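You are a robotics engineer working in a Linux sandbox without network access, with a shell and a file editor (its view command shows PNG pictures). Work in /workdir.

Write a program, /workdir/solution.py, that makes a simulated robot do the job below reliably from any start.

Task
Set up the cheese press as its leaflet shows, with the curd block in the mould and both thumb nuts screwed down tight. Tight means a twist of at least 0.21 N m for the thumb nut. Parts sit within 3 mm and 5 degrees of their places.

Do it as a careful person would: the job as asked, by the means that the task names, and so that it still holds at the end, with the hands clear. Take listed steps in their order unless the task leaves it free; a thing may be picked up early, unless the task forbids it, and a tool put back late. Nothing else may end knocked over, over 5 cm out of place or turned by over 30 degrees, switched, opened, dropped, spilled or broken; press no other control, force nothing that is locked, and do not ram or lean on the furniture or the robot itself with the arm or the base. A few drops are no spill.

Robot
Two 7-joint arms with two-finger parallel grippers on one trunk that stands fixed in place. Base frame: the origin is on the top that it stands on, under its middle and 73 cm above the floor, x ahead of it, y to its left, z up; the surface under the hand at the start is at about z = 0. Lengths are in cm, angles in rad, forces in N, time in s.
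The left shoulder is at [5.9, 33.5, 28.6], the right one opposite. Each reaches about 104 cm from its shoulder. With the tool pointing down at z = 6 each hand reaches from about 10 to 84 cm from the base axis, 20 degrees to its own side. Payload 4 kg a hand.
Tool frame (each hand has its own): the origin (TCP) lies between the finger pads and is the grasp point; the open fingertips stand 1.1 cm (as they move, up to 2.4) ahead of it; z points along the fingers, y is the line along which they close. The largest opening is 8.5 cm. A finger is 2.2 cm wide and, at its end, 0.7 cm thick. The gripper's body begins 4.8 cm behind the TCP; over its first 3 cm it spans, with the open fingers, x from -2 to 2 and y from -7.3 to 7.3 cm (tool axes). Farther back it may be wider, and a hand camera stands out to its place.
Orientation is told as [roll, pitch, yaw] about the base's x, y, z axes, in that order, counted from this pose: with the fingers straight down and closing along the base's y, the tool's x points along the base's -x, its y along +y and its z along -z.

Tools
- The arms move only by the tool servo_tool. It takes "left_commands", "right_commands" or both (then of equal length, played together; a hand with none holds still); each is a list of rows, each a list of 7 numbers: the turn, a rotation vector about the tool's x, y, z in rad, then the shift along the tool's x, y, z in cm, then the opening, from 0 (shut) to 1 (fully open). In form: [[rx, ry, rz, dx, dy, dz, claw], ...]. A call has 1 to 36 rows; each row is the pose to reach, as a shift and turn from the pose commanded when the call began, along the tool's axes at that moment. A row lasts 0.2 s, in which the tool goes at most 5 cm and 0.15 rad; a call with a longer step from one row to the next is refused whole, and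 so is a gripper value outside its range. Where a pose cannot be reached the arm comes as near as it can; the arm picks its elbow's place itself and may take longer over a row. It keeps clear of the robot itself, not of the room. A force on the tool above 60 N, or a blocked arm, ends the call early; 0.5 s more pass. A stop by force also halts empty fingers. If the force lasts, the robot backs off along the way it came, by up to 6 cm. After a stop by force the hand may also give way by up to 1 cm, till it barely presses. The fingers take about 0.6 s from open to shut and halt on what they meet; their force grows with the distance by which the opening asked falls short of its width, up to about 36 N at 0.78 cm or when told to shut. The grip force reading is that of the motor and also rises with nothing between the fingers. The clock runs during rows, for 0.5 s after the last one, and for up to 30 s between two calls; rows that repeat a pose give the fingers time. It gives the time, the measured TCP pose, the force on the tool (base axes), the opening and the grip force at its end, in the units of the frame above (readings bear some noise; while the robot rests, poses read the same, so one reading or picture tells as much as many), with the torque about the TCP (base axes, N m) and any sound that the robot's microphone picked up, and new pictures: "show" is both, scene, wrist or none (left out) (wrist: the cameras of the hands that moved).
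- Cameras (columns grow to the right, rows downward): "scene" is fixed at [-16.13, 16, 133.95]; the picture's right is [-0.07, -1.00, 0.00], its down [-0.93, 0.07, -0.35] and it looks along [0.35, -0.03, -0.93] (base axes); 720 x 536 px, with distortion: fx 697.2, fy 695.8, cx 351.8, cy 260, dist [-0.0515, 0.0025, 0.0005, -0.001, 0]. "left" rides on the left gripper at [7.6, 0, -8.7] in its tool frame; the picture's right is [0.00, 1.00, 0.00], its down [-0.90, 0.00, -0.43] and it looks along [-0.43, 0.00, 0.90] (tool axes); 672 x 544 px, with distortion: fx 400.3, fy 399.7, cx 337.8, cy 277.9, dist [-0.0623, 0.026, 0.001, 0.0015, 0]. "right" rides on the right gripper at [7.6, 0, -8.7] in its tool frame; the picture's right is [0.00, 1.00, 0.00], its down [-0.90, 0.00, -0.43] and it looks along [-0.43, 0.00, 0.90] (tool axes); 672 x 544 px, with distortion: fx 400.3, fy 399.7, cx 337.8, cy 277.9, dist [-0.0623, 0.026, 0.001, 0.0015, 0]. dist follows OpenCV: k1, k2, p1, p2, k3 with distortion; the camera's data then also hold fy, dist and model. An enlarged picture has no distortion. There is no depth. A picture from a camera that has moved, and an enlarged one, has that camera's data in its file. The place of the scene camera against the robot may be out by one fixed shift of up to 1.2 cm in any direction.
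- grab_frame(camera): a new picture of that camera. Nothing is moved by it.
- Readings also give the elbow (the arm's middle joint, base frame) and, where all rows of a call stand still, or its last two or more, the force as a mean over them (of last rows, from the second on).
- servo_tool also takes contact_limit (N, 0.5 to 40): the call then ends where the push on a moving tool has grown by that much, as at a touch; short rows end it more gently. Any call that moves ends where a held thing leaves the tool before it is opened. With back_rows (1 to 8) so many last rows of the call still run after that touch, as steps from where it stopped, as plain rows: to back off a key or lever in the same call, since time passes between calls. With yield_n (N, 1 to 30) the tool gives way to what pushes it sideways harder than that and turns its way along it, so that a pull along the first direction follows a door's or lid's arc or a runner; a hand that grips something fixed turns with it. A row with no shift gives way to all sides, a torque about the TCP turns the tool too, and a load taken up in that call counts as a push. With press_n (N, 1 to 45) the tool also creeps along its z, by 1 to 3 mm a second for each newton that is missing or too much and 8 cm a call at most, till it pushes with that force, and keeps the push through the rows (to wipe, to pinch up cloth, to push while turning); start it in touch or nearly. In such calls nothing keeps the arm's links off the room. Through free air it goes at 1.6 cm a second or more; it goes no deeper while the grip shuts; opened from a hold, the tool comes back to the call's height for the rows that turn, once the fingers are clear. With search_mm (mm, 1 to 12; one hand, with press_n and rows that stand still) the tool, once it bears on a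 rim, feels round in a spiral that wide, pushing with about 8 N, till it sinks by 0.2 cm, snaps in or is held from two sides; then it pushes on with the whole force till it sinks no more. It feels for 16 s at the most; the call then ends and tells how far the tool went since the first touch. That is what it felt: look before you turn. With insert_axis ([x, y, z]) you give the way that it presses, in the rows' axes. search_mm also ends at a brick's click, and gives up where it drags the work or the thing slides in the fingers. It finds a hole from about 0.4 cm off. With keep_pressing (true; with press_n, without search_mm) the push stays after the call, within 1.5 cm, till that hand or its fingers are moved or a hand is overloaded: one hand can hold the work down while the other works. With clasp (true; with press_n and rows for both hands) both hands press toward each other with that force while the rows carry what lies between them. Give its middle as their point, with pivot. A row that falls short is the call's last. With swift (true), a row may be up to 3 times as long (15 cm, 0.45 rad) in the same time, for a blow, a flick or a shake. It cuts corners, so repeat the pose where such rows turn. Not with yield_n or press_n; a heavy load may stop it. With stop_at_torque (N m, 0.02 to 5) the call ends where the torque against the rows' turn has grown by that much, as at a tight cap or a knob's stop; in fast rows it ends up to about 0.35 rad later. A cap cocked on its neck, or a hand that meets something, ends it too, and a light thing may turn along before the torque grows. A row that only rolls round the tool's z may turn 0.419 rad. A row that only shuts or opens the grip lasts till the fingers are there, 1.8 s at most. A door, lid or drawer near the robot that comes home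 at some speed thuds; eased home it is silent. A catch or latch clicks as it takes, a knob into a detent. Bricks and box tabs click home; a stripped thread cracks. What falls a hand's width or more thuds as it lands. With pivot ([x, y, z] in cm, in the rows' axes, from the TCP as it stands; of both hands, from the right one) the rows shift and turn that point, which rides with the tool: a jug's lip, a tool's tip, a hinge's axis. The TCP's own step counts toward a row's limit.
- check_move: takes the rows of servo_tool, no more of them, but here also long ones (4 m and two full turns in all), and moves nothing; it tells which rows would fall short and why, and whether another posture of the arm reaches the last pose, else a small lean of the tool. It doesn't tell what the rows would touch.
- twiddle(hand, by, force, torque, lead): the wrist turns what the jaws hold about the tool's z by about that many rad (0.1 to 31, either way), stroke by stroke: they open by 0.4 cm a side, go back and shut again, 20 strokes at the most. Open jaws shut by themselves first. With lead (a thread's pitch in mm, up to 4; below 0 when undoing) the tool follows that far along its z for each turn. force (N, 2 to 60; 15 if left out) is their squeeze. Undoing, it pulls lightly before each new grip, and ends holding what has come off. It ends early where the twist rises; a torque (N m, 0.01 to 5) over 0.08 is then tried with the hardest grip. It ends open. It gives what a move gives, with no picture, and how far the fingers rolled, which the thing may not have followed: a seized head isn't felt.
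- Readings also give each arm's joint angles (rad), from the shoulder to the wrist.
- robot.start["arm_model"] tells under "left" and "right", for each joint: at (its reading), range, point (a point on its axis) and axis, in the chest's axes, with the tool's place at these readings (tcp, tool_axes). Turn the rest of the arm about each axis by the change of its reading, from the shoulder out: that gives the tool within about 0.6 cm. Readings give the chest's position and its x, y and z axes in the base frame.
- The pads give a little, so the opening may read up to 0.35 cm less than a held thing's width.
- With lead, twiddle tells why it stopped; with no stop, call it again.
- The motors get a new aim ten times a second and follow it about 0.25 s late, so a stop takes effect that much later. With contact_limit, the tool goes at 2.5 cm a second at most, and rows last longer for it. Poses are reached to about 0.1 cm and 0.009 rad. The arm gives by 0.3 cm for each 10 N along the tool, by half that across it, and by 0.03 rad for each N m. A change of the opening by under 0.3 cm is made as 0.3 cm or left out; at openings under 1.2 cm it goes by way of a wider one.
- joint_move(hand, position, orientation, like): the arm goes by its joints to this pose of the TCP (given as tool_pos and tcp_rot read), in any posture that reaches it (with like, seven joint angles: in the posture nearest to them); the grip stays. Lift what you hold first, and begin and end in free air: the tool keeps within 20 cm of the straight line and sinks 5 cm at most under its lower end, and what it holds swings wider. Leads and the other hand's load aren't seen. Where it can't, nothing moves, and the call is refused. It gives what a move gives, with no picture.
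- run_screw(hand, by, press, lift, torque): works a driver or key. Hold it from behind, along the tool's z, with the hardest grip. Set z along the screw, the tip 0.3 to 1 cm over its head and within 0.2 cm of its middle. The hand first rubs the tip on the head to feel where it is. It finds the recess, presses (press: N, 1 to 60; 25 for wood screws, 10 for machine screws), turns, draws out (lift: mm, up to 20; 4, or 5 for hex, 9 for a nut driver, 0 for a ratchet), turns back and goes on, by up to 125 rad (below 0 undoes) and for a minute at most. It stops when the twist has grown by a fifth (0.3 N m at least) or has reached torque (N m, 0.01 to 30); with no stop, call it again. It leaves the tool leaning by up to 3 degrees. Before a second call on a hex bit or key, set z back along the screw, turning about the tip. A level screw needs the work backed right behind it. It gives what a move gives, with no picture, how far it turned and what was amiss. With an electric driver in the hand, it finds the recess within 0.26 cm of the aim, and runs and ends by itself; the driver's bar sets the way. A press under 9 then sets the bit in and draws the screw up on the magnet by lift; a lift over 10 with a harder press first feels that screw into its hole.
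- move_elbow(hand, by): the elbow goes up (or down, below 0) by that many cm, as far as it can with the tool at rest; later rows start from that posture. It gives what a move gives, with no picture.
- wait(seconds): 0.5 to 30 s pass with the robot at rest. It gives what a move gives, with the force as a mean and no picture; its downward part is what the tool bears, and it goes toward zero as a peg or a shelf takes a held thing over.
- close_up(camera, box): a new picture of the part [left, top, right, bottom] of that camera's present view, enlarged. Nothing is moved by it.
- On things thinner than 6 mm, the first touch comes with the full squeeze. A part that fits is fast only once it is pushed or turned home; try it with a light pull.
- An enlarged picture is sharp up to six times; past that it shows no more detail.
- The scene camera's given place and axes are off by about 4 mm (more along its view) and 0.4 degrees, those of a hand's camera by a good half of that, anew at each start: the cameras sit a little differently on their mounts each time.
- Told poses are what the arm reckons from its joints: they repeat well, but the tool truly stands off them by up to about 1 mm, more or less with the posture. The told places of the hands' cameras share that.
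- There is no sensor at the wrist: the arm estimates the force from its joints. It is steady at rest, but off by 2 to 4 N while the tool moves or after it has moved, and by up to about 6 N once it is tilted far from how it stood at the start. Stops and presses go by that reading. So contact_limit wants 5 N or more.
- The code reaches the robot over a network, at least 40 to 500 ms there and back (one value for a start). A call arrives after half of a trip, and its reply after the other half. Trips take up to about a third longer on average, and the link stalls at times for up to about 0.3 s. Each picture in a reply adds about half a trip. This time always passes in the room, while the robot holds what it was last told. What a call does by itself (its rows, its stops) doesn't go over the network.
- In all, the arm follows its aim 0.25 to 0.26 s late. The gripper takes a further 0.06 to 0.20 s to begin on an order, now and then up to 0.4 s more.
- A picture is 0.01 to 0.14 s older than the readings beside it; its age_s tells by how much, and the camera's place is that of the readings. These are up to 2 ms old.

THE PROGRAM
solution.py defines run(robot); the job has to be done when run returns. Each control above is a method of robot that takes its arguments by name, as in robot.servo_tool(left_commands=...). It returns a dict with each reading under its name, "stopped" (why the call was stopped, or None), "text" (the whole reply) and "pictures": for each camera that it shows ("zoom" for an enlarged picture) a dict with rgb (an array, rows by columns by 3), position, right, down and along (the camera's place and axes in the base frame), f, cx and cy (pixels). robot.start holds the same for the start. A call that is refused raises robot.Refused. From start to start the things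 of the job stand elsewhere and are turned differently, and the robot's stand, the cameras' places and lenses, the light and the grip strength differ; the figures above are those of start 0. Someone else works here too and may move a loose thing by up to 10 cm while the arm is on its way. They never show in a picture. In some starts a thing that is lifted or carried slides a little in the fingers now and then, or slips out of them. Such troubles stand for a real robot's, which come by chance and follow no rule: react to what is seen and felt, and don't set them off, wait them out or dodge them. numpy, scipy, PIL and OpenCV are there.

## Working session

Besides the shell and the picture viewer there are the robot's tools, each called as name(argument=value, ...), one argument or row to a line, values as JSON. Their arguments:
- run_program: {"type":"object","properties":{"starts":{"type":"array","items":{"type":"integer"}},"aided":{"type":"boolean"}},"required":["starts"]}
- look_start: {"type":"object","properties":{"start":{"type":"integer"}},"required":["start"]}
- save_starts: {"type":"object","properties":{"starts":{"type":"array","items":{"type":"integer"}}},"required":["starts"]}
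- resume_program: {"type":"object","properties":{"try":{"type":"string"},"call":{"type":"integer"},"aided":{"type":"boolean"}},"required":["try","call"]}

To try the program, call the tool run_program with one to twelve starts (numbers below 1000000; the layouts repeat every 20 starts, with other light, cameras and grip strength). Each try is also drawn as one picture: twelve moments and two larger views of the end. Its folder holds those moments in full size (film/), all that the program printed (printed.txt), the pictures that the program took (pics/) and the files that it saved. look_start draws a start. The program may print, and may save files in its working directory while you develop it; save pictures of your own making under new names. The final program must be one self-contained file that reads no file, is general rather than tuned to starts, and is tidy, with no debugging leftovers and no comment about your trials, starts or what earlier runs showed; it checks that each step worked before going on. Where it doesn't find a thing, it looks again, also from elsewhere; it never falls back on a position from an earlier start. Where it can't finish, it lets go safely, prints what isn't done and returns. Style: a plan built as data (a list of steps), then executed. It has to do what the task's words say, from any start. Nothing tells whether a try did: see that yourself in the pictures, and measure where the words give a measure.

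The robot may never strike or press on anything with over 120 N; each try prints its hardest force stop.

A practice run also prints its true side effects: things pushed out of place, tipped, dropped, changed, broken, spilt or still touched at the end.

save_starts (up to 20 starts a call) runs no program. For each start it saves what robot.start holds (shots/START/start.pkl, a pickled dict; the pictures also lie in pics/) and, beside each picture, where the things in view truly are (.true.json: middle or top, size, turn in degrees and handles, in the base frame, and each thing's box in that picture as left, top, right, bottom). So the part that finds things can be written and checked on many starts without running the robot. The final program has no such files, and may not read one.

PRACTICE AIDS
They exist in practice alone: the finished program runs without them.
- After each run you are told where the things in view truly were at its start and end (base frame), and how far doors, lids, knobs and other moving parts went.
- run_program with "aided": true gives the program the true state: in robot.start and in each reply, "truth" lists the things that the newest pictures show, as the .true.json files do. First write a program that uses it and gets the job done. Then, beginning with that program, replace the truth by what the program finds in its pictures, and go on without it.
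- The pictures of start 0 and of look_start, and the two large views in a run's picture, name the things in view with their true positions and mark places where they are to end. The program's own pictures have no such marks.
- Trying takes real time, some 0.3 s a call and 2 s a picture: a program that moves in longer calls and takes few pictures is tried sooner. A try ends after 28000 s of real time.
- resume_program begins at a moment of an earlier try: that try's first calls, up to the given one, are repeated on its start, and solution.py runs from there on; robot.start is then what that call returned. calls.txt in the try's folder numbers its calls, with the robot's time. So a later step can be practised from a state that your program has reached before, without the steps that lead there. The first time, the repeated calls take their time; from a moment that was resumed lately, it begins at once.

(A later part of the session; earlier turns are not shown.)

```bash
cd /workdir && ls && wc -l src/*.py && cat build.sh && cat src/a_head.py src/b_shapes.py
```

```text
__pycache__
build.sh
dev
pics
runs
shots
solution.py
src
start0
  103 src/a_head.py
  114 src/b_shapes.py
  189 src/c_view.py
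   70 src/d_parts.py
  139 src/e_find.py
  194 src/f_arm.py
  165 src/g_plan.py
  198 src/h_scene.py
  400 src/i_job.py
   41 src/j_run.py
 1613 total
#!/bin/sh
cd /workdir
if [ "$1" = final ]; then cat src/*.py > solution.py; else cat src/*.py dev/probe.py $2 > solution.py; fi
python -m py_compile solution.py && wc -l solution.py
"""Set up the cheese press: stack its parts in the leaflet's order and tighten both thumb nuts.

Lengths are in cm, angles in rad. The parts are found by fitting their shapes to the pictures of
the hand cameras. PLAN, at the end of the file, lists the steps; run() works through it.
"""
from contextlib import suppress
from dataclasses import dataclass, field, replace
from functools import lru_cache
from itertools import islice, product

import cv2
import numpy as np
from scipy.spatial.transform import Rotation

UP = np.array([0.0, 0.0, 1.0])
TOOL_DOWN = np.diag([-1.0, 1.0, -1.0])


class Trouble(Exception):
    """A step did not work out."""


# ------------------------------------------------------------------------------------- geometry

def vec(*values):
    return np.array(values, float)


def norm(v):
    return np.linalg.norm(v, axis=-1)


def unit(v):
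    return v / np.maximum(norm(v), 1e-9)[..., None]


def wrap(angle):
    return (angle + np.pi) % (2 * np.pi) - np.pi


def turn(rotvec):
    return Rotation.from_rotvec(rotvec).as_matrix()


def turn_between(a, b):
    """The shortest turn that takes direction a to direction b, as a rotation vector."""
    axis = np.cross(a, b)
    if norm(axis) < 1e-6 and a @ b < 0:
        axis = np.cross(a, vec(0.6, 0.8, 0))
    return unit(axis) * np.arccos(np.clip(a @ b, -1, 1))


@dataclass(frozen=True)
class Pose:
    pos: np.ndarray
    rot: np.ndarray = field(default_factory=lambda: np.eye(3))

    def __matmul__(self, other):
        return Pose(self.out(other.pos), self.rot @ other.rot)

    def inverse(self):
        return Pose(-self.pos @ self.rot, self.rot.T)

    def out(self, points):
        return points @ self.rot.T + self.pos

    def into(self, points):
        return (points - self.pos) @ self.rot

    def shifted(self, by):
        return Pose(self.pos + by, self.rot)

    def at_height(self, z):
        return Pose(vec(*self.pos[:2], z), self.rot)

    def nudged(self, step):
        return Pose(self.pos + step[:3], turn(step[3:]) @ self.rot)

    def backed(self, by):
        return self.shifted(-by * self.axis)

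    def angle_to(self, other):
        return np.arccos(np.clip((np.trace(self.rot.T @ other.rot) - 1) / 2, -1, 1))

    def near(self, other, shift, angle):
        return norm(self.pos - other.pos) < shift and self.angle_to(other) < angle

    @property
    def axis(self):
        return self.rot[:, 2]

    @property
    def tilt(self):
        return np.arccos(np.clip(self.rot[2, 2], -1, 1))

    @property
    def yaw(self):
        return np.arctan2(self.rot[1, 0], self.rot[0, 0])


def level(pos, yaw=0.0):
    return Pose(np.array(pos, float), turn(UP * yaw))


# --------------------------------------------------------------------------------------- shapes

@dataclass(frozen=True)
class Tube:
    """A hollow or full cylinder that stands along z."""
    inner: float
    outer: float
    low: float
    high: float
    x: float = 0.0
    y: float = 0.0

    def distance(self, points):
        radius = np.hypot(points[..., 0] - self.x, points[..., 1] - self.y)
        across = np.maximum(radius - self.outer, self.inner - radius if self.inner else -np.inf)
        along = np.maximum(points[..., 2] - self.high, self.low - points[..., 2])
        return np.hypot(np.maximum(across, 0), np.maximum(along, 0)) + np.minimum(np.maximum(across, along), 0)

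    def hides(self, points, eye, margin):
        ray = eye - points
        rise = np.where(np.abs(ray[:, 2]) < 1e-9, 1e-9, ray[:, 2])
        ends = (vec(self.low - margin, self.high + margin)[:, None] - points[:, 2]) / rise
        first, last = np.maximum(ends.min(0), 0), np.minimum(ends.max(0), 1)
        start, flat = points[:, :2] - (self.x, self.y), ray[:, :2]
        nearest = np.clip(-(start * flat).sum(1) / np.maximum((flat ** 2).sum(1), 1e-9), first, last)
        radii = [norm(start + flat * t[:, None]) for t in (nearest, first, last)]
        return (first < last) & (radii[0] < self.outer + margin) & (np.maximum(*radii[1:]) > self.inner - margin)

    def outline(self, eye, spacing):
        """Points and tangents of the rims, and of the sides as seen from the eye."""
        for radius in filter(None, (self.inner, self.outer)):
            angles = np.linspace(0, 2 * np.pi, max(12, int(2 * np.pi * radius / spacing)), endpoint=False)
            ring = np.c_[np.cos(angles), np.sin(angles), 0 * angles]
            for z in (self.low, self.high):
                yield ring * radius + (self.x, self.y, z), np.cross(UP, ring)
        sight = eye[:2] - (self.x, self.y)
        if norm(sight) > self.outer:
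            heights = np.arange(self.low + spacing, self.high - spacing / 2, spacing)
            for side in (-1, 1):
                angle = np.arctan2(sight[1], sight[0]) + side * np.arccos(self.outer / norm(sight))
                foot = vec(self.x + self.outer * np.cos(angle), self.y + self.outer * np.sin(angle), 0)
                yield foot + heights[:, None] * UP, np.tile(UP, (len(heights), 1))

    def skin(self, spacing):
        """Points all over the surface."""
        spots = [(r, z) for z in (self.low, self.high) for r in spread(self.inner, self.outer, spacing)]
        spots += [(r, z) for r in filter(None, (self.inner, self.outer)) for z in spread(self.low, self.high, spacing)]
        return np.array([(self.x + r * np.cos(a), self.y + r * np.sin(a), z)
                         for r, z in spots for a in spread(0, 2 * np.pi, spacing / r)])


@dataclass(frozen=True)
class Box:
    low: tuple
    high: tuple

    def distance(self, points):
        gap = np.maximum(points - self.high, self.low - points)
        return norm(np.maximum(gap, 0)) + np.minimum(gap.max(-1), 0)

    def hides(self, points, eye, margin):
        ray = np.where(np.abs(eye - points) < 1e-9, 1e-9, eye - points)
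        ends = (np.array([vec(*self.low) - margin, vec(*self.high) + margin])[:, None] - points) / ray
        return np.maximum(ends.min(0).max(1), 0) < np.minimum(ends.max(0).min(1), 1)

    def grid(self, spacing, free):
        ticks = [spread(self.low[k], self.high[k], spacing) if k in free else (self.low[k], self.high[k])
                 for k in range(3)]
        return np.stack(np.meshgrid(*ticks), -1).reshape(-1, 3)

    def outline(self, eye, spacing):
        for k in range(3):
            points = self.grid(spacing, [k])
            yield points, np.tile(np.eye(3)[k], (len(points), 1))

    def skin(self, spacing):
        return np.vstack([self.grid(spacing, free) for free in ((0, 1), (1, 2), (0, 2), (0,), (1,), (2,), ())])


def spread(low, high, spacing):
    """The middles of equal pieces of a stretch, about so far apart."""
    count = max(1, round((high - low) / spacing))
    return low + (np.arange(count) + 0.5) * (high - low) / count


@dataclass(frozen=True)
class Body:
    """Solids at a pose. Marks are further edges that show on the solids, such as holes."""
    solids: tuple
    pose: Pose
    marks: tuple = ()

    def at(self, pose):
        return replace(self, pose=pose)

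    def distance(self, points):
        local = self.pose.into(points)
        return np.min([solid.distance(local) for solid in self.solids], 0)

    def hides(self, points, eye, margin):
        local, eye = self.pose.into(points), self.pose.into(eye)
        return np.any([solid.hides(local, eye, margin) for solid in self.solids], 0)

    def outline(self, eye, spacing):
        pieces = [piece for solid in self.solids + self.marks for piece in solid.outline(self.pose.into(eye), spacing)]
        points, tangents = (np.vstack(part) for part in zip(*pieces))
        points, tangents = self.pose.out(points), tangents @ self.pose.rot.T
        seen = ~self.hides(points, eye, -0.02)
        return points[seen], tangents[seen]

    def skin(self, spacing):
        return self.pose.out(np.vstack([solid.skin(spacing) for solid in self.solids]))
```

```bash
cd /workdir && cat src/c_view.py src/d_parts.py
```

```text
# --------------------------------------------------------------------------------------- vision

HUE_GAIN = 1.5


@dataclass(eq=False)
class Eye:
    """What has been learnt about a camera: its true seat against the told one, and its colour cast.

    offset is how far its told places lie off those that the told poses of its hand imply.
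    """
    seat: Pose = level((0, 0, 0))
    cast: tuple = (0, 0, 0)
    offset: tuple = (0, 0, 0)
    samples: list = field(default_factory=lambda: [np.c_[np.zeros((3, 3)), np.diag((0.2, 0.2, 5)), np.zeros(3)]])

    def compare(self, tool, place):
        """Tell the camera's mount, which turns with the hand, from the offset, which does not."""
        self.samples.append(np.c_[tool.rot, np.eye(3), place - tool.pos])
        rows = np.vstack(self.samples)
        self.offset = np.linalg.lstsq(rows[:, :6], rows[:, 6], rcond=None)[0][3:]


class View:
    """A picture with its camera, and the bodies that stand in its way."""

    def __init__(self, picture, eye, screens):
        self.image = cv2.GaussianBlur(np.asarray(picture["rgb"], np.float32), (0, 0), 0.8)
        axes = np.array([picture[name] for name in ("right", "down", "along")], float).T
        self.told = Pose(vec(*picture["position"]), Rotation.from_matrix(axes).as_matrix())
        self.focal = vec(picture["f"], picture.get("fy", picture["f"]))
        self.middle = vec(picture["cx"], picture["cy"])
        self.lens = vec(*picture.get("dist", (0, 0, 0, 0, 0)))
        self.eye, self.screens = eye, screens

    @property
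    def mount(self):
        return Pose(self.told.pos - self.eye.offset, self.told.rot)

    @property
    def camera(self):
        return self.mount @ self.eye.seat

    def project(self, points, camera=None):
        local = (camera or self.camera).into(points)
        x, y = np.clip(local[..., :2] / np.maximum(local[..., 2:], 1e-3), -1.5, 1.5).T
        k1, k2, p1, p2, k3 = self.lens
        r2 = x * x + y * y
        gain = 1 + r2 * (k1 + r2 * (k2 + r2 * k3))
        bent = np.array([x * gain + 2 * p1 * x * y + p2 * (r2 + 2 * x * x),
                         y * gain + 2 * p2 * x * y + p1 * (r2 + 2 * y * y)]).T
        return bent * self.focal + self.middle

    def scale(self, point):
        """Pixels per cm at a point."""
        return self.focal[0] / max(self.camera.into(point)[2], 1.0)

    def sees(self, points, others=()):
        pixels = self.project(points)
        seen = np.all((pixels > 4) & (pixels < vec(*self.image.shape[1::-1]) - 5), -1)
        for body in [*self.screens, *others]:
            if seen.any():
                seen[seen] = ~body.hides(points[seen], self.camera.pos, 0.08)
        return seen

    def colours(self, pixels):
        if not pixels.size:
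            return np.zeros((*pixels.shape[:-1], 3))
        maps = np.asarray(pixels, np.float32).reshape(len(pixels), -1, 2)
        return cv2.remap(self.image, maps, None, cv2.INTER_LINEAR,
                         borderMode=cv2.BORDER_REPLICATE).reshape(*pixels.shape[:-1], 3)

    def tints(self, points):
        """The colour at points, as logarithms of red to green, blue to green and brightness."""
        red, green, blue = np.log((self.colours(self.project(points)) + 8) / 128).T
        return np.array([red - green, blue - green, (red + green + blue) / 3]).T - self.eye.cast


@dataclass
class Edges:
    """Points of a body's outline, and where a view shows an edge near each of them."""
    view: View
    points: np.ndarray
    found: np.ndarray
    normals: np.ndarray
    weights: np.ndarray

    def misfit(self, pose, camera=None):
        """In pixels, with the body at that pose."""
        return ((self.view.project(pose.out(self.points), camera) - self.found) * self.normals).sum(1)


def find_edges(view, body, reach, others=()):
    """Search across the body's outline for the likeliest edge within reach (pixels)."""
    spacing = float(np.clip(5 / view.scale(body.pose.pos), 0.1, 0.6))
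    points, tangents = body.outline(view.camera.pos, spacing)
    seen = view.sees(points, others)
    points, tangents = points[seen], tangents[seen]
    if not len(points):
        return Edges(view, points, points[:, :2], points[:, :2], points[:, 0])
    pixels = view.project(points)
    along = unit(view.project(points + 0.01 * tangents) - pixels)
    normals = along[:, ::-1] * (1, -1)
    steps = np.arange(-np.ceil(reach) - 2, np.ceil(reach) + 3)
    line = pixels[:, None] + steps[:, None] * normals[:, None]
    profile = np.mean([view.colours(line + k * along[:, None]) for k in (-1.5, 0, 1.5)], 0)
    change = profile[:, 2:] - profile[:, :-2]
    slope = norm(change + HUE_GAIN * (change - change.mean(2, keepdims=True)))
    before, peak, after = slope[:, :-2], slope[:, 1:-1], slope[:, 2:]
    strength = np.tanh(np.maximum(peak - 1.5, 0) / (0.12 * profile.mean((1, 2))[:, None] + 8))
    merit = strength * (peak >= before) * (peak >= after) * np.exp(-0.7 * (steps[2:-2] / reach) ** 2)
    best = np.arange(len(points)), merit.argmax(1)
    shift = 0.5 * (after - before)[best] / np.maximum((2 * peak - before - after)[best], 1e-6)
    found = pixels + (steps[2:-2][best[1]] + np.clip(shift, -0.5, 0.5))[:, None] * normals
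    return Edges(view, body.pose.into(points), found, normals, strength[best] * (merit[best] > 0))


def robust_step(misfit, weights, width, prior, pull):
    """The change of the unknowns that best removes misfit(change), outliers aside.

    prior is the leeway of each unknown, and pull the change that the prior asks for.
    """
    now = misfit(0 * prior)
    slopes = np.array([(misfit(1e-4 * row) - now) / 1e-4 for row in np.eye(len(prior))]).T
    step = 0 * prior
    for _ in range(5):
        trust = 0.25 * weights / (1 + ((now + slopes @ step) / width) ** 2) ** 2
        step = np.linalg.solve(slopes.T @ (slopes * trust[:, None]) + np.diag(prior ** -2.0),
                               pull / prior ** 2 - slopes.T @ (trust * now))
    return step


@dataclass
class Sighting:
    """A fitted body, the share of its outline that was borne out, and the size of that outline."""
    body: Body = None
    score: float = 0.0
    extent: int = 0

    @property
    def evidence(self):
        return (self.score - 0.25) * self.extent


def fit(body, views, others, leeway, reach, frame=None):
    """Move the body until its outline lies on the edges in the views.

    leeway tells how far it may shift along and turn about the frame's axes, reach how far off it may be at first.
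    """
    frame = frame or Pose(body.pose.pos)
    moved, leeway, carried = np.zeros(6), vec(*leeway), frame.inverse() @ body.pose

    def placed(change):
        return frame @ Pose(change[:3], turn(change[3:])) @ carried

    for share in (1, 0.7, 0.45, 0.3, 0.2, 0.1, 0.1):
        reaches = [max(2.0, share * reach * view.scale(body.pose.pos)) for view in views]
        edges = [find_edges(view, body, px, others) for view, px in zip(views, reaches)]
        if sum(len(e.weights) for e in edges) < 12:
            return Sighting(body)
        weights = np.concatenate([e.weights for e in edges])
        widths = np.concatenate([np.full(len(e.weights), 0.6 * px) for e, px in zip(edges, reaches)])

        def misfit(change):
            pose = placed(moved + change)
            return np.concatenate([e.misfit(pose) for e in edges])

        moved = moved + robust_step(misfit, weights, widths, leeway, -moved)
        body = body.at(placed(moved))
    near = np.concatenate([np.abs(e.misfit(body.pose)) < max(1.0, 0.04 * e.view.scale(body.pose.pos)) for e in edges])
    return Sighting(body, np.mean(near * np.minimum(2 * weights, 1)), len(near))


def calibrate(body, views, eye):
    """Find both a level body and the true seat of a camera, from several of its views. Gives the body."""
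    leeway, moved = vec(2, 2, 0.1, 1e-4, 1e-4, 0.2, 0.25, 0.25, 0.25, 0.005, 0.005, 0.005), np.zeros(12)
    for reach in (0.8, 0.6, 0.4, 0.3, 0.2, 0.1, 0.08, 0.08):
        reaches = [max(2.0, reach * view.scale(body.pose.pos)) for view in views]
        edges = [find_edges(view, body, px) for view, px in zip(views, reaches)]

        def misfit(change):
            return np.concatenate([e.misfit(body.pose.nudged(change[:6]), e.view.mount @ eye.seat.nudged(change[6:]))
                                   for e in edges])

        widths = np.concatenate([np.full(len(e.weights), 0.6 * px) for e, px in zip(edges, reaches)])
        step = robust_step(misfit, 0.3 * np.concatenate([e.weights for e in edges]), widths, leeway, -moved)
        moved, body, eye.seat = moved + step, body.at(body.pose.nudged(step[:6])), eye.seat.nudged(step[6:])
    return body

# ------------------------------------------------------------------------------ the press's parts

@dataclass(frozen=True)
class Kind:
    """A sort of thing. Its origin is the middle of its underside."""
    name: str
    solids: tuple
    tint: tuple
    tint_range: tuple
    marks: tuple = ()
    reversible: bool = False
    rolls: bool = False

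    def at(self, pose):
        return Body(self.solids, pose, self.marks)

    @property
    def round(self):
        return isinstance(self.solids[0], Tube)

    @property
    def hull(self):
        if not self.round:
            return self.solids[0]
        return Tube(0, max(solid.outer for solid in self.solids), 0, max(solid.high for solid in self.solids))

    @property
    def height(self):
        return self.hull.high if self.round else self.hull.high[2]

    @property
    def radius(self):
        return self.hull.outer if self.round else np.hypot(*self.hull.high[:2])

    @property
    def shaded(self):
        """The same kind as it may look in the shade of a hand or of other parts."""
        return replace(self, tint=self.tint - 0.3 * UP, tint_range=1.5 * vec(*self.tint_range))

    def middle(self, pose):
        return pose.out(UP * self.height / 2)

    def likeness(self, view, points):
        return np.exp(-0.5 * (((view.tints(points) - self.tint) / self.tint_range) ** 2).sum(-1))


ROD_OFFSET, ROD_TOP, SLAB_TOP, BOARD_TOP, PITCH = 7.2, 18.6, 3.0, 1.0, 0.125
RODS = (-ROD_OFFSET, ROD_OFFSET)

BOARD = Kind("work board", (Box((-16.3, -33, 0), (16.3, 33, BOARD_TOP)),), (-0.26, 0.26, 0), (0.12, 0.12, 0.5))
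BASE = Kind("base", (Box((-6.19, -9.2, 0.45), (6.19, 9.2, 2.94)),
                     *(Tube(0, 0.26, SLAB_TOP, 3.78, x, y) for x in (-3.84, 3.84) for y in (-3.84, 3.84)),
                     *(Tube(0, 0.4, 3.4, ROD_TOP - 0.14, 0, y) for y in RODS),
                     *(Tube(0, 0.27, ROD_TOP - 0.14, ROD_TOP, 0, y) for y in RODS)), (0, 0, 0.3), (0.06, 0.06, 0.4))
ROD_END = (Tube(0, 0.4, -5.1, -0.14), Tube(0, 0.27, -0.14, 0))
DISH = Kind("whey dish", (Tube(4.7, 5.0, 0.4, 1.79), Tube(0, 5.0, 0, 0.4)), (-0.01, 0.02, 0.15), (0.06, 0.07, 0.5))
STAND = Kind("draining stand", (Tube(3.25, 3.65, 0.48, 2.39), Tube(0, 4.55, 0, 0.48)),
             (-0.42, -0.25, -0.25), (0.14, 0.1, 0.45))
MOULD = Kind("mould", (Tube(2.77, 3.1, 0, 5.58),), (-0.02, 0.02, 0.2), (0.06, 0.07, 0.55), reversible=True, rolls=True)
CURD = Kind("curd block", (Tube(0, 2.6, 0.29, 3.72), Tube(0, 2.31, 0, 4.0)), (0.035, -0.21, 0.35), (0.04, 0.07, 0.4),
            reversible=True, rolls=True)
LID = Kind("lid", (Tube(0, 1.0, 0.78, 2.65), Tube(0, 2.7, 0.25, 0.78), Tube(0, 2.45, 0, 0.25), Tube(0, 0.83, 2.65, 2.8)),
           (0.26, -0.88, 0), (0.09, 0.3, 0.45))
BLOCK = Kind("pressing block", (Tube(0, 1.9, 1.2, 3.83), Tube(1.15, 1.9, 0, 1.2), Tube(0, 1.74, 3.83, 4.0)),
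             (0.22, -0.32, 0.05), (0.055, 0.085, 0.4), rolls=True)
BAR = Kind("cross bar", (Box((-1.59, -9.19, 0), (1.59, 9.19, 1.59)),), (0.21, -0.12, -0.3), (0.07, 0.07, 0.3),
           marks=tuple(Tube(0, 0.51, 1.0, 1.62, 0, y) for y in RODS), reversible=True)
COLLAR = Kind("collar", (Tube(0.48, 1.2, 0, 1.18),), (-0.03, 0.04, -0.65), (0.08, 0.09, 0.35), reversible=True, rolls=True)
NUT = Kind("thumb nut", (Tube(0.48, 1.59, 0.5, 1.49), Tube(0.48, 0.8, 0, 0.5)), (0.2, -0.85, -0.1), (0.12, 0.3, 0.6), rolls=True)
```

```bash
cd /workdir && cat src/e_find.py
```

```text
# -------------------------------------------------------------------------------- finding things

FLAT = (2, 2, 0.01, 1e-3, 1e-3, 0.3)
FREE = (2, 2, 1, 0.4, 0.4, 0.4)
WORKSPACE = ((3, -60), (72, 85))
CONVINCING, CLEAR, SURE = 0.36, 0.5, 0.7


def compass(count):
    return [vec(np.cos(angle), np.sin(angle), 0) for angle in np.arange(count) * 2 * np.pi / count]


def likely_spots(kind, views, others, region, floor):
    """Places (and turns) where the kind's colour fills its footprint but not what lies round it, best first."""
    cell = float(np.clip(kind.radius / 8, 0.25, 0.8))
    ticks = [np.arange(low, high, cell) for low, high in zip(*region)]
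    ground = np.stack(np.meshgrid(*ticks, [0.0], indexing="ij"), -1)[:, :, 0]
    ground[..., 2] = floor(ground)
    rise = kind.height * (0.7 if kind.round else 1)
    grid, coarse = ground + UP * rise, ground[1::3, 1::3] + UP * rise
    alike, weight = np.zeros((2, *grid.shape[:2]))
    for view in views:
        rays = unit(view.camera.pos - coarse)
        behind = coarse - rays * (rise - 0.3) / rays[..., 2:]
        seen = view.sees(behind.reshape(-1, 3), others).reshape(coarse.shape[:2])
        trust = cv2.resize(seen * rays[..., 2] ** 4, grid.shape[1::-1])
        alike, weight = alike + trust * kind.likeness(view, grid), weight + trust
    steps = np.arange(-round(kind.radius / cell) - 6, round(kind.radius / cell) + 7) * cell
    around = np.stack(np.meshgrid(steps, steps, [kind.height / 2], indexing="ij"), -1)[:, :, 0]
    yaws = [0.0] if kind.round else np.radians(np.arange(-90, 90, 5))

    def share(mask):
        kernel = mask / mask.sum()
        return cv2.filter2D(alike, -1, kernel) / (cv2.filter2D(weight, -1, kernel) + 0.15)

    shapes = [kind.at(level((0, 0, 0), yaw)) for yaw in yaws]
    gaps = [kind.hull.distance(shape.pose.into(around)) for shape in shapes]
    merits = np.array([share(shape.hides((around - UP * kind.height).reshape(-1, 3), 1e4 * UP, 0.1).reshape(gap.shape))
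                       - share((gap > cell) & (gap < 5 * cell)) for shape, gap in zip(shapes, gaps)])
    merit = merits.max(0)
    for other in others:
        merit[other.distance(grid) < 0.6 * kind.radius * kind.round] = 0
    while merit.max() > 0.05:
        best = np.unravel_index(merit.argmax(), merit.shape)
        yield level(grid[best], yaws[merits[:, best[0], best[1]].argmax()])
        merit[norm(grid - grid[best]) < kind.radius + 0.5] = 0


def colour_match(kind, body, views, others):
    """How well the body's upper side, or else all that shows of it, has the kind's colour, from 0 to 1."""
    points = body.skin(float(np.clip(kind.radius / 5, 0.25, 3)))
    upper, outer = body.distance(points + 0.05 * UP) > 0.025, body.distance(points) > -0.01
    shown = np.array([outer & view.sees(points, others) & ~body.hides(points, view.camera.pos, -0.02) for view in views])
    likeness = np.array([kind.likeness(view, points) for view in views])
    return max(likeness[chosen].sum() / max(chosen.sum(), 1) for chosen in (shown & upper, shown))


def sight(kind, pose, views, others, leeway=FLAT, reach=0.7):
    """Fit a thing from a first guess, and rate the result by its edges and its colour."""
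    seen = fit(kind.at(pose), views, others, leeway, reach)
    return replace(seen, score=seen.score * min(1.0, 2.5 * colour_match(kind, seen.body, views, others)))


def best_views(views, point, others, count=4):
    """The views that show a point best."""
    ring = point + np.array(compass(6))
    merits = [view.sees(ring, others).mean() * view.scale(point) * unit(view.camera.pos - point)[2] for view in views]
    return [views[k] for k in np.argsort(merits)[::-1][:count] if merits[k] > 0]


ROBOT_FEET = Body((Tube(0, 5.4, 0, 5), Box((-11, -2.6, 5), (7.6, 2.6, 12.5)), Tube(0, 2.5, 12, 70),
                   *(Tube(0, 5.2, 0, 34, 5.9, y) for y in (-33, 33))), level((0, 0, 0)))
TABLE = Body((Box((-100, -200, -50), (200, 200, 0)),), level((0, 0, 0)))
EASEL = (Box((0, -21.5, 0), (20, 21.5, 30)),)
CLUTTER = (Box((-11, -60, 0), (14, -35.5, 7)), Box((-11, 35.5, 0), (12, 62, 4)), Box((24.5, -65, 0), (40, -37, 18)),
           Box((24.5, 37, 0), (40, 65, 18)), Box((37, -100, 0), (60, 100, 100)))
REST_HEIGHT = 1.2
BAR_RESTS = tuple(Box((-2.7, y - 0.55, -REST_HEIGHT), (2.7, y + 0.55, 0)) for y in (-5.4, 5.4))


def inset(body, points):
    """How far inside the edge of a board or slab points lie, as seen from above."""
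    return np.min(body.solids[0].high[:2] - np.abs(body.pose.into(points)[..., :2]), -1)


class Bench:
    """The work board, with room left round it for the leaflet behind it and the clutter beyond its ends."""

    def __init__(self, board):
        self.board, self.slab = board, None
        self.easel = Body(EASEL, board.pose @ Pose(vec(17.7, 0, 0), turn(vec(0, 0.42, 0))))
        self.clutter = Body(CLUTTER, board.pose)
        self.screens = [self.easel, ROBOT_FEET]

    def floor(self, points):
        """The height of the table, the board or the slab of the base under points."""
        height = BOARD_TOP * (inset(self.board, points) > 0)
        return height + SLAB_TOP * (inset(self.slab, points) > 0.3) if self.slab else height

    def resting(self, kind, spot, axis):
        """The pose of a thing that rests at a spot with its axis that way."""
        rot = turn(turn_between(UP, axis)) @ spot.rot
        pose = Pose(spot.pos - rot[:, 2] * kind.height / 2, rot)
        skin = kind.at(pose).skin(0.3)
        return pose.shifted(UP * (self.floor(skin) - skin[:, 2]).max())

    def identify(self, kind, spot, views, others):
        """The attitude in which a thing at a spot best explains the views."""
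        views = best_views(views, spot.pos, others)
        if not views:
            return Sighting()
        on_edge = abs(inset(self.board, spot.pos)) < kind.radius + 0.5
        heights = (0, BOARD_TOP) if on_edge or kind is BAR else (self.floor(spot.pos),)
        heights += (BOARD_TOP + REST_HEIGHT,) * (kind is BAR)
        best = Sighting(kind.at(spot))
        for _ in range(2):
            if best.score < SURE:
                best = max((sight(kind, best.body.pose.at_height(z), views, others, reach=reach)
                            for z in heights for reach in (0.5, 1.1)), key=lambda sighting: sighting.evidence)
        axes = []
        if on_edge or best.score < 0.4:
            axes += [unit(UP + 0.5 * way) for way in compass(4)]
        if kind.rolls:
            axes += [-UP] * (not kind.reversible) + compass(12) * bool(best.score < 0.55)
        needed = best.evidence + 0.07 * best.extent
        for axis in axes:
            tipped = sight(kind, self.resting(kind, spot, axis), views, others, FREE if axis[2] > 0 else FLAT, 0.9)
            skin = tipped.body.skin(0.3)
            merit = tipped.evidence - 0.11 * tipped.extent * (axis[2] < 0)
            if merit > needed and abs((skin[:, 2] - self.floor(skin)).min()) < 0.6:
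                best, needed = tipped, merit
        return best

    def search(self, kind, views, others, region=WORKSPACE):
        """The most convincing sighting of a kind of thing, apart from the known bodies."""
        spots = islice(likely_spots(kind, views, others, region, self.floor), 4)
        sightings = [self.identify(kind, spot, views, others) for spot in spots]
        return max((s for s in sightings if s.score > CONVINCING), key=lambda s: s.evidence, default=None)
```

```bash
cd /workdir && cat src/f_arm.py src/g_plan.py
```

```text
# ----------------------------------------------------------------------------------------- arms

MAX_OPENING = 8.5
HIGH = 36.0


def fingertip(opening):
    """How far the fingertips stand ahead of the TCP."""
    return np.sqrt(5.715 ** 2 - (opening / 2 - 0.49) ** 2) - 3.25


def finger_solids(opening):
    half, tip = opening / 2, fingertip(opening)
    links = ((1.12, half, half + 0.8, tip - 1.2, tip), (1.12, half, half + 1.4, tip - 3.9, tip - 1.2),
             (1.5, half, half + 2.2, tip - 4.6, tip - 3.7), (2.0, half - 1.2, 4.9 + 0.57 * half, tip - 6.4, tip - 4.4),
             (2.0, 0, 6.3 + 0.24 * half, -9.5, tip - 6.2))
    return tuple(Box((-x, min(side * near, side * far), low), (x, max(side * near, side * far), high))
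                 for x, near, far, low, high in links for side in (-1, 1))


WRIST = (Box((-3.0, -3.8, -9.0), (3.0, 3.8, -6.2)), Tube(0, 4.3, -15.0, -8.5), Tube(0, 4.8, -36.0, -15.0),
         Box((3.5, -1.6, -12.5), (10.3, 1.6, -7.9)), Box((-6.2, -2.0, -14.5), (-3.5, 2.0, -8.5)),
         Box((3.5, -4.7, -18.5), (7.6, 4.7, -14.5)))


def tool_rotation(yaw, swing=(0, 0, 0)):
    return turn(vec(*swing)) @ turn(UP * yaw) @ TOOL_DOWN


def split_rotation(rot):
    """A tool's rotation as its yaw and its swing away from straight down."""
    swing = turn_between(-UP, rot[:, 2])
    return Pose(np.zeros(3), turn(-swing) @ rot @ TOOL_DOWN).yaw, swing


def high_pose(x, y, degrees):
    return Pose(vec(x, y, HIGH), tool_rotation(np.radians(degrees)))


PARKED = {"left": high_pose(30, 58, -90), "right": high_pose(30, -38, 90)}


class Link:
    """Calls the robot and keeps its newest readings."""

    def __init__(self, robot):
        self.robot, self.readings = robot, robot.start

    def call(self, control, **arguments):
        try:
            reply = getattr(self.robot, control)(**arguments)
        except self.robot.Refused as refusal:
            raise Trouble(f"{control} was refused: {refusal}") from refusal
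        if "left_tool_pos" in reply:
            self.readings = reply
        return reply


class Arm:
    UPPER, FORE, HAND, EASY_SPAN = 42.1, 31.4, 30.95, 69.0

    def __init__(self, link, side):
        self.link, self.side = link, side
        start = link.robot.start
        model = start["arm_model"][side]
        self.shoulder = vec(*model["point"][0][:2], model["point"][1][2]) + start["chest position"]
        self.parked, self.other_hand = PARKED[side], next(pose.pos for other, pose in PARKED.items() if other != side)
        self.handed = -np.sign(model["axis"][0][2])
        self.opening = min(self.width, MAX_OPENING)
        self.eye = Eye()

    def read(self, name):
        return self.link.readings[f"{self.side}_{name}"]

    @property
    def width(self):
        return self.read("grip_width")

    @property
    def pose(self):
        return Pose(vec(*self.read("tool_pos")), Rotation.from_euler("xyz", self.read("tcp_rot")).as_matrix() @ TOOL_DOWN)

    def bearing(self, pose):
        reach = pose.pos - self.HAND * pose.axis - self.shoulder
        return np.arctan2(reach[1], reach[0])

    def posture(self, pose):
        """Joint angles, with the elbow up, for a pose; and the distance from shoulder to wrist."""
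        reach = pose.pos - self.HAND * pose.axis - self.shoulder
        span, bearing = norm(reach), self.bearing(pose)
        bend = np.arccos(np.clip((span ** 2 - self.UPPER ** 2 - self.FORE ** 2) / (2 * self.UPPER * self.FORE), -1, 1))
        lean = np.arccos(reach[2] / span) - np.arctan2(self.FORE * np.sin(bend), self.UPPER + self.FORE * np.cos(bend))
        across = vec(-np.sin(bearing), np.cos(bearing), 0)
        forearm = turn(across * (lean + bend)) @ UP
        hinge = unit(np.cross(forearm, pose.axis))
        twist = np.arctan2(np.cross(across, hinge) @ forearm, across @ hinge)
        roll = np.arctan2(np.cross(hinge, pose.rot[:, 1]) @ pose.axis, hinge @ pose.rot[:, 1])
        return vec(-self.handed * bearing, lean, 0, bend, self.handed * twist, np.arccos(forearm @ pose.axis),
                   wrap(self.handed * roll + np.pi)), span

    def strain(self, pose):
        """0 for an easy pose, 1 or more for one at the arm's limits or too near the parked other arm."""
        joints, span = self.posture(pose)
        hand = (pose.pos - np.outer((0, self.HAND), pose.axis))[:, :2]
        to_hand, to_shoulder = (norm(hand - point[:2]).min() for point in (self.other_hand, self.shoulder * (1, -1, 1)))
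        return max(0, (26.5 - span) / 2.2, (span - 65) / 7, (abs(joints[6]) - 2.3) / 0.45, (joints[5] - 1.8) / 0.17,
                   (0.6 - joints[5]) / 0.3, (abs(joints[4]) - 1.3) / 0.7, (abs(joints[0]) - 1.5) / 0.5,
                   (32 - to_hand) / 9, (20 - to_shoulder) / 5)

    def raised(self, pose, height):
        """The pose at a height or above it, drawn toward the shoulder where it would be out of reach there."""
        if pose.pos[2] >= height:
            return pose
        pose = pose.at_height(height)
        reach = pose.pos - self.HAND * pose.axis - self.shoulder
        excess = norm(reach[:2]) - np.sqrt(self.EASY_SPAN ** 2 - reach[2] ** 2)
        return pose.shifted(-unit(reach * (1, 1, 0)) * max(excess, 0))

    def off_trunk(self, pose):
        """The pose, moved ahead as far as it takes for the hand and the wrist to pass in front of the trunk."""
        lacking = 15 - min(pose.pos[0], pose.backed(self.HAND).pos[0])
        return pose.shifted(vec(lacking, 0, 0)) if lacking > 0 else pose

    def route(self, here, goals, step):
        """Poses a row apart, through the goals. The wrist turns the way that its stops allow."""
        poses, roll = [], self.read("joint angles")[6]
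        for goal in goals:
            (yaw, swing), (goal_yaw, goal_swing) = split_rotation(here.rot), split_rotation(goal.rot)
            spin, swept = wrap(goal_yaw - yaw), wrap(self.bearing(goal) - self.bearing(here))
            if abs(spin) > 0.1 or abs(swept) > 0.1:
                wanted = self.posture(goal)[0][6]
                spin = min(spin + 2 * np.pi * vec(-1, 0, 1), key=lambda s: abs(roll - self.handed * (s - swept) - wanted))
            roll -= self.handed * (spin - swept)
            count = int(max(norm(goal.pos - here.pos) / step, (abs(spin) + norm(goal_swing - swing)) / 0.14)) + 1
            poses += [Pose(here.pos + (goal.pos - here.pos) * u, tool_rotation(yaw + spin * u, swing + (goal_swing - swing) * u))
                      for u in [*np.arange(1, count + 1) / count, 1]]
            here = goal
        return poses

    def rows(self, start, poses):
        return [[*map(float, Rotation.from_matrix(start.rot.T @ pose.rot).as_rotvec()), *map(float, start.into(pose.pos)),
                 float(self.opening / MAX_OPENING)] for pose in poses]

    def play(self, poses, **options):
        """Run through the poses; gives the reason if the robot stopped on the way."""
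        start = self.pose
        for first in range(0, len(poses), 36):
            piece = poses[first:first + 36]
            reply = self.link.call("servo_tool", **{f"{self.side}_commands": self.rows(start, piece)}, **options)
            start = piece[-1]
            if reply["stopped"] or not self.pose.near(start, 0.9, 0.1):
                return reply["stopped"] or "a pose on the way is out of its reach"
        return None

    def move(self, *goals, step=3.5, **options):
        return self.play(self.route(self.pose, goals, step), **options)

    def go(self, *goals, step=3.5):
        stopped = self.move(*goals, step=step)
        if stopped:
            raise Trouble(f"the {self.side} hand was stopped: {stopped}")

    def feel(self, goal, step, limit):
        """Go slowly toward a goal until something is in the way. A single stop may be the force reading's noise."""
        for _ in range(2):
            stopped = self.move(goal, step=step, contact_limit=limit)
            if stopped and "force" not in stopped:
                raise Trouble(f"the {self.side} hand was stopped: {stopped}")
            if not stopped or self.pose.near(goal, 0.15, 1):
                return

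    def set_opening(self, opening):
        self.opening = float(np.clip(opening, 0, MAX_OPENING))
        self.play([self.pose] * 3)

    def unfold(self, goal):
        """Go by the joints to a pose in free air, into the posture with the elbow up, if the arm finds a way."""
        with suppress(Trouble):
            self.link.call("joint_move", hand=self.side, position=[*map(float, goal.pos)],
                           orientation=[*map(float, Rotation.from_matrix(goal.rot @ TOOL_DOWN).as_euler("xyz"))],
                           like=[*map(float, self.posture(goal)[0])])

    def settle(self, goal):
        """Take out what is left of the way to a goal."""
        if not self.pose.near(goal, 0.04, 0.004):
            self.go(goal)
        if not self.pose.near(goal, 0.4, 0.04):
            raise Trouble(f"the {self.side} hand fell short by {norm(self.pose.pos - goal.pos):.1f} cm")

    def look(self):
        picture = self.link.call("grab_frame", camera=self.side)["pictures"][self.side]
        self.eye.compare(self.pose, vec(*picture["position"]))
        return View(picture, self.eye, [Body(finger_solids(self.width), self.pose)])

# ------------------------------------------------------------------------------- choosing grasps

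@dataclass(frozen=True)
class Grip:
    """How a kind of part is held: the fingertips stand at tip_height on it and stay above its ledge.

    room and release are added to the opening for taking and letting go; offset is from the part's axis.
    The jaws close by each of the squeezes in turn until the grip is firm enough.
    """
    width: float
    tip_height: float
    ledge: float = 0.0
    room: float = 1.7
    release: float = 1.0
    offset: float = 0.0
    squeezes: tuple = (MAX_OPENING,)


GRIPS = {
    DISH: Grip(0.3, 0.7, ledge=0.4, room=2.0, offset=4.72),
    STAND: Grip(7.3, 1.3, ledge=1.1, room=1.2, release=0.7),
    MOULD: Grip(6.2, 3.6),
    CURD: Grip(5.2, 2.9, squeezes=(0.25, 0.3, 0.35, 0.4, 0.45)),
    LID: Grip(2.0, 1.5, ledge=0.8),
    BLOCK: Grip(3.8, 2.0),
    BAR: Grip(3.2, 0.25),
    COLLAR: Grip(2.4, 0.2),
    NUT: Grip(3.2, 0.4),
}
LEANS = (0, 0.25, -0.25, 0.45, -0.45, 0.62, -0.62)
TIPPING_LEANS = (0.95, -0.95, 1.57, -1.57, 2.19, -2.19, 2.52, -2.52, 3.14)
HOVER = 9.0
TO_CAMERA = unit(vec(7.6, 0, -8.7))


def grasp_pose(kind, lean, side=1):
    """The tool's pose in a part's frame, leaning about the line along which the fingers close."""
    grip = GRIPS[kind]
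    rot = turn(UP * (0 if kind.round else np.pi / 2)) @ TOOL_DOWN @ turn(vec(0, lean, 0))
    if abs(np.cos(lean)) < 0.1:
        return Pose(UP * kind.height / 2, rot).backed(fingertip(grip.width) - min(kind.radius - 0.4, 1.5))
    to_corner = np.clip(1.4 * rot[2, 0], -0.7, 0.7) * np.sign(rot[2, 2])
    height = max(grip.tip_height, grip.ledge + 0.2 + (1.12 - abs(to_corner)) * abs(rot[2, 0]))
    touch = vec(0, side * grip.offset, height if abs(lean) < np.pi / 2 else kind.height - height)
    return Pose(touch - rot @ vec(to_corner, 0, fingertip(grip.width)), rot)


def grasps(kind, leans):
    """The ways to hold a part, as cost, grip and grasp. One that lies on its side may also be held by its ends."""
    grip = GRIPS[kind]
    for lean, side in product(leans or LEANS + TIPPING_LEANS * kind.rolls, (1, -1) if grip.offset else (1,)):
        yield 0.8 * abs(np.sin(lean)), grip, grasp_pose(kind, lean, side)
    for roll in (np.pi / 2, -np.pi / 2) * (kind.rolls and not leans):
        grasp = Pose(UP * kind.height / 2, turn(vec(roll, 0, 0)))
        yield 1.5, replace(grip, width=kind.height), grasp.backed(fingertip(kind.height) - 0.6 * kind.radius)


def same_poses(kind, pose, either_way_up=False):
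    """The poses in which a part looks the same."""
    if kind.round:
        heading = np.arctan2(pose.axis[1], pose.axis[0]) if pose.tilt > 0.05 else 0.0
        pose = Pose(pose.pos, turn(turn_between(UP, pose.axis)) @ turn(UP * heading))
    poses = [pose @ level((0, 0, 0), spin) for spin in np.arange(0, 6.2, np.pi / 12 if kind.round else np.pi)]
    return poses + [spun @ Pose(UP * kind.height, turn(vec(0, np.pi, 0))) for spun in poses if either_way_up]


def same_pose_near(kind, pose, like):
    return min(same_poses(kind, pose, kind.reversible), key=like.angle_to)


@lru_cache(maxsize=None)
def hand_shape(opening):
    fingers = finger_solids(opening)
    skins = [solid.skin(0.8 if solid in fingers[:4] else 2.0) for solid in fingers + WRIST]
    return fingers + WRIST, np.vstack(skins)


class Room:
    """The things that a hand has to keep clear of. The soft ones may be brushed if need be."""

    def __init__(self, hard, soft, rods):
        self.hard, self.soft, self.rods, self.rod_skin = hard, soft, rods, rods.skin(0.7)

    def gaps(self, tool, opening, load=None):
        """The distance from the hand, with the points of its load, to each hard thing and to the soft ones."""
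        solids, skin = hand_shape(round(opening, 1))
        points = tool.out(skin if load is None else np.vstack([skin, load]))
        near = [body for body in self.hard if body.distance(tool.pos - np.outer((0, 12, 24), tool.axis)).min() < 16]
        to_rods = min(self.rods.distance(points).min(), Body(solids, tool).distance(self.rod_skin).min())
        return vec(to_rods, *(body.distance(points).min() for body in near)), self.soft.distance(points).min()

    def crowding(self, tool, opening):
        hard, soft = self.gaps(tool, opening)
        if hard.min() < 0.03:
            return np.inf
        return (np.maximum(1.3 - hard, 0) ** 2).sum() + 0.4 * max(1.5 - soft, 0)

    def crowding_up_to(self, tool, above, opening):
        return max(self.crowding(way, opening) for way in (above, above.shifted((tool.pos - above.pos) / 2)))


@dataclass
class Transfer:
    """An arm, its grip and grasp of a part, and the part's poses before and after."""
    cost: float
    arm: Arm = None
    grip: Grip = None
    grasp: Pose = None
    start: Pose = None
    target: Pose = None


def easiest(arm, grasp, poses, openings, room, shunned=(), placing=True):
    """Of a part's poses, each given with a cost, the one that is cheapest for an arm with a grasp; and its cost.

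    The hand should be upright and unstrained, with its camera looking down. A part is always brought in
    from straight above, but it may be drawn out along the tool where there is no room above it.
    """
    options = []
    for pose, cost in poses:
        tool = pose @ grasp
        if tool.axis[2] < -0.5:
            ways = [tool, tool.backed(HOVER), tool.shifted(UP * (HOVER + 5 * placing))]
            strain = max(arm.strain(way) for way in ways)
            if strain < 1:
                cost += 1.5 * strain ** 2 + 0.4 * (np.pi - tool.tilt) + 0.15 * abs(arm.posture(tool)[0][6]) / np.pi
                cost += (1.5 + placing) * max(0, 0.7 - tool.rot[2] @ TO_CAMERA)
                cost += 0.004 * norm(tool.pos - arm.pose.pos) + 0.03 * tool.angle_to(arm.pose)
                cost += sum(side == arm.side and tool.near(failed, 3, 0.3) for side, failed in shunned)
                options.append((cost, pose, ways))
    best = np.inf, None
    for cost, pose, (tool, backed, above) in sorted(options, key=lambda option: option[0]):
        if cost < best[0]:
            cost += max(room.crowding(tool, opening) for opening in openings)
        if cost < best[0]:
            upward = room.crowding_up_to(tool, above, max(openings))
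            cost += 0.3 * max(room.crowding(backed, max(openings)), upward if placing else min(upward, 10))
        best = min(best, (cost, pose), key=lambda option: option[0])
    return best


def planner(arms, kind, targets, room, shunned=(), leans=None):
    """A function that gives the easiest transfer of a part from a pose to one of the targets, which have costs."""
    holds = list(product(grasps(kind, leans), arms))
    ends = [(end, cost) for target, cost in targets for end in same_poses(kind, target)]

    @lru_cache(maxsize=None)
    def landing(index):
        (_, grip, grasp), arm = holds[index]
        return easiest(arm, grasp, ends, (grip.width, grip.width + grip.release), room, shunned)

    def plan(pose):
        best, starts = Transfer(np.inf), [(start, 0) for start in same_poses(kind, pose, kind.reversible)]
        for index, ((cost, grip, grasp), arm) in enumerate(holds):
            if cost < best.cost:
                effort, start = easiest(arm, grasp, starts, (grip.width, grip.width + grip.room), room, shunned, placing=False)
                cost += effort
            if cost < best.cost:
                effort, target = landing(index)
                best = min(best, Transfer(cost + effort, arm, grip, grasp, start, target), key=lambda option: option.cost)
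        return best

    return plan
```

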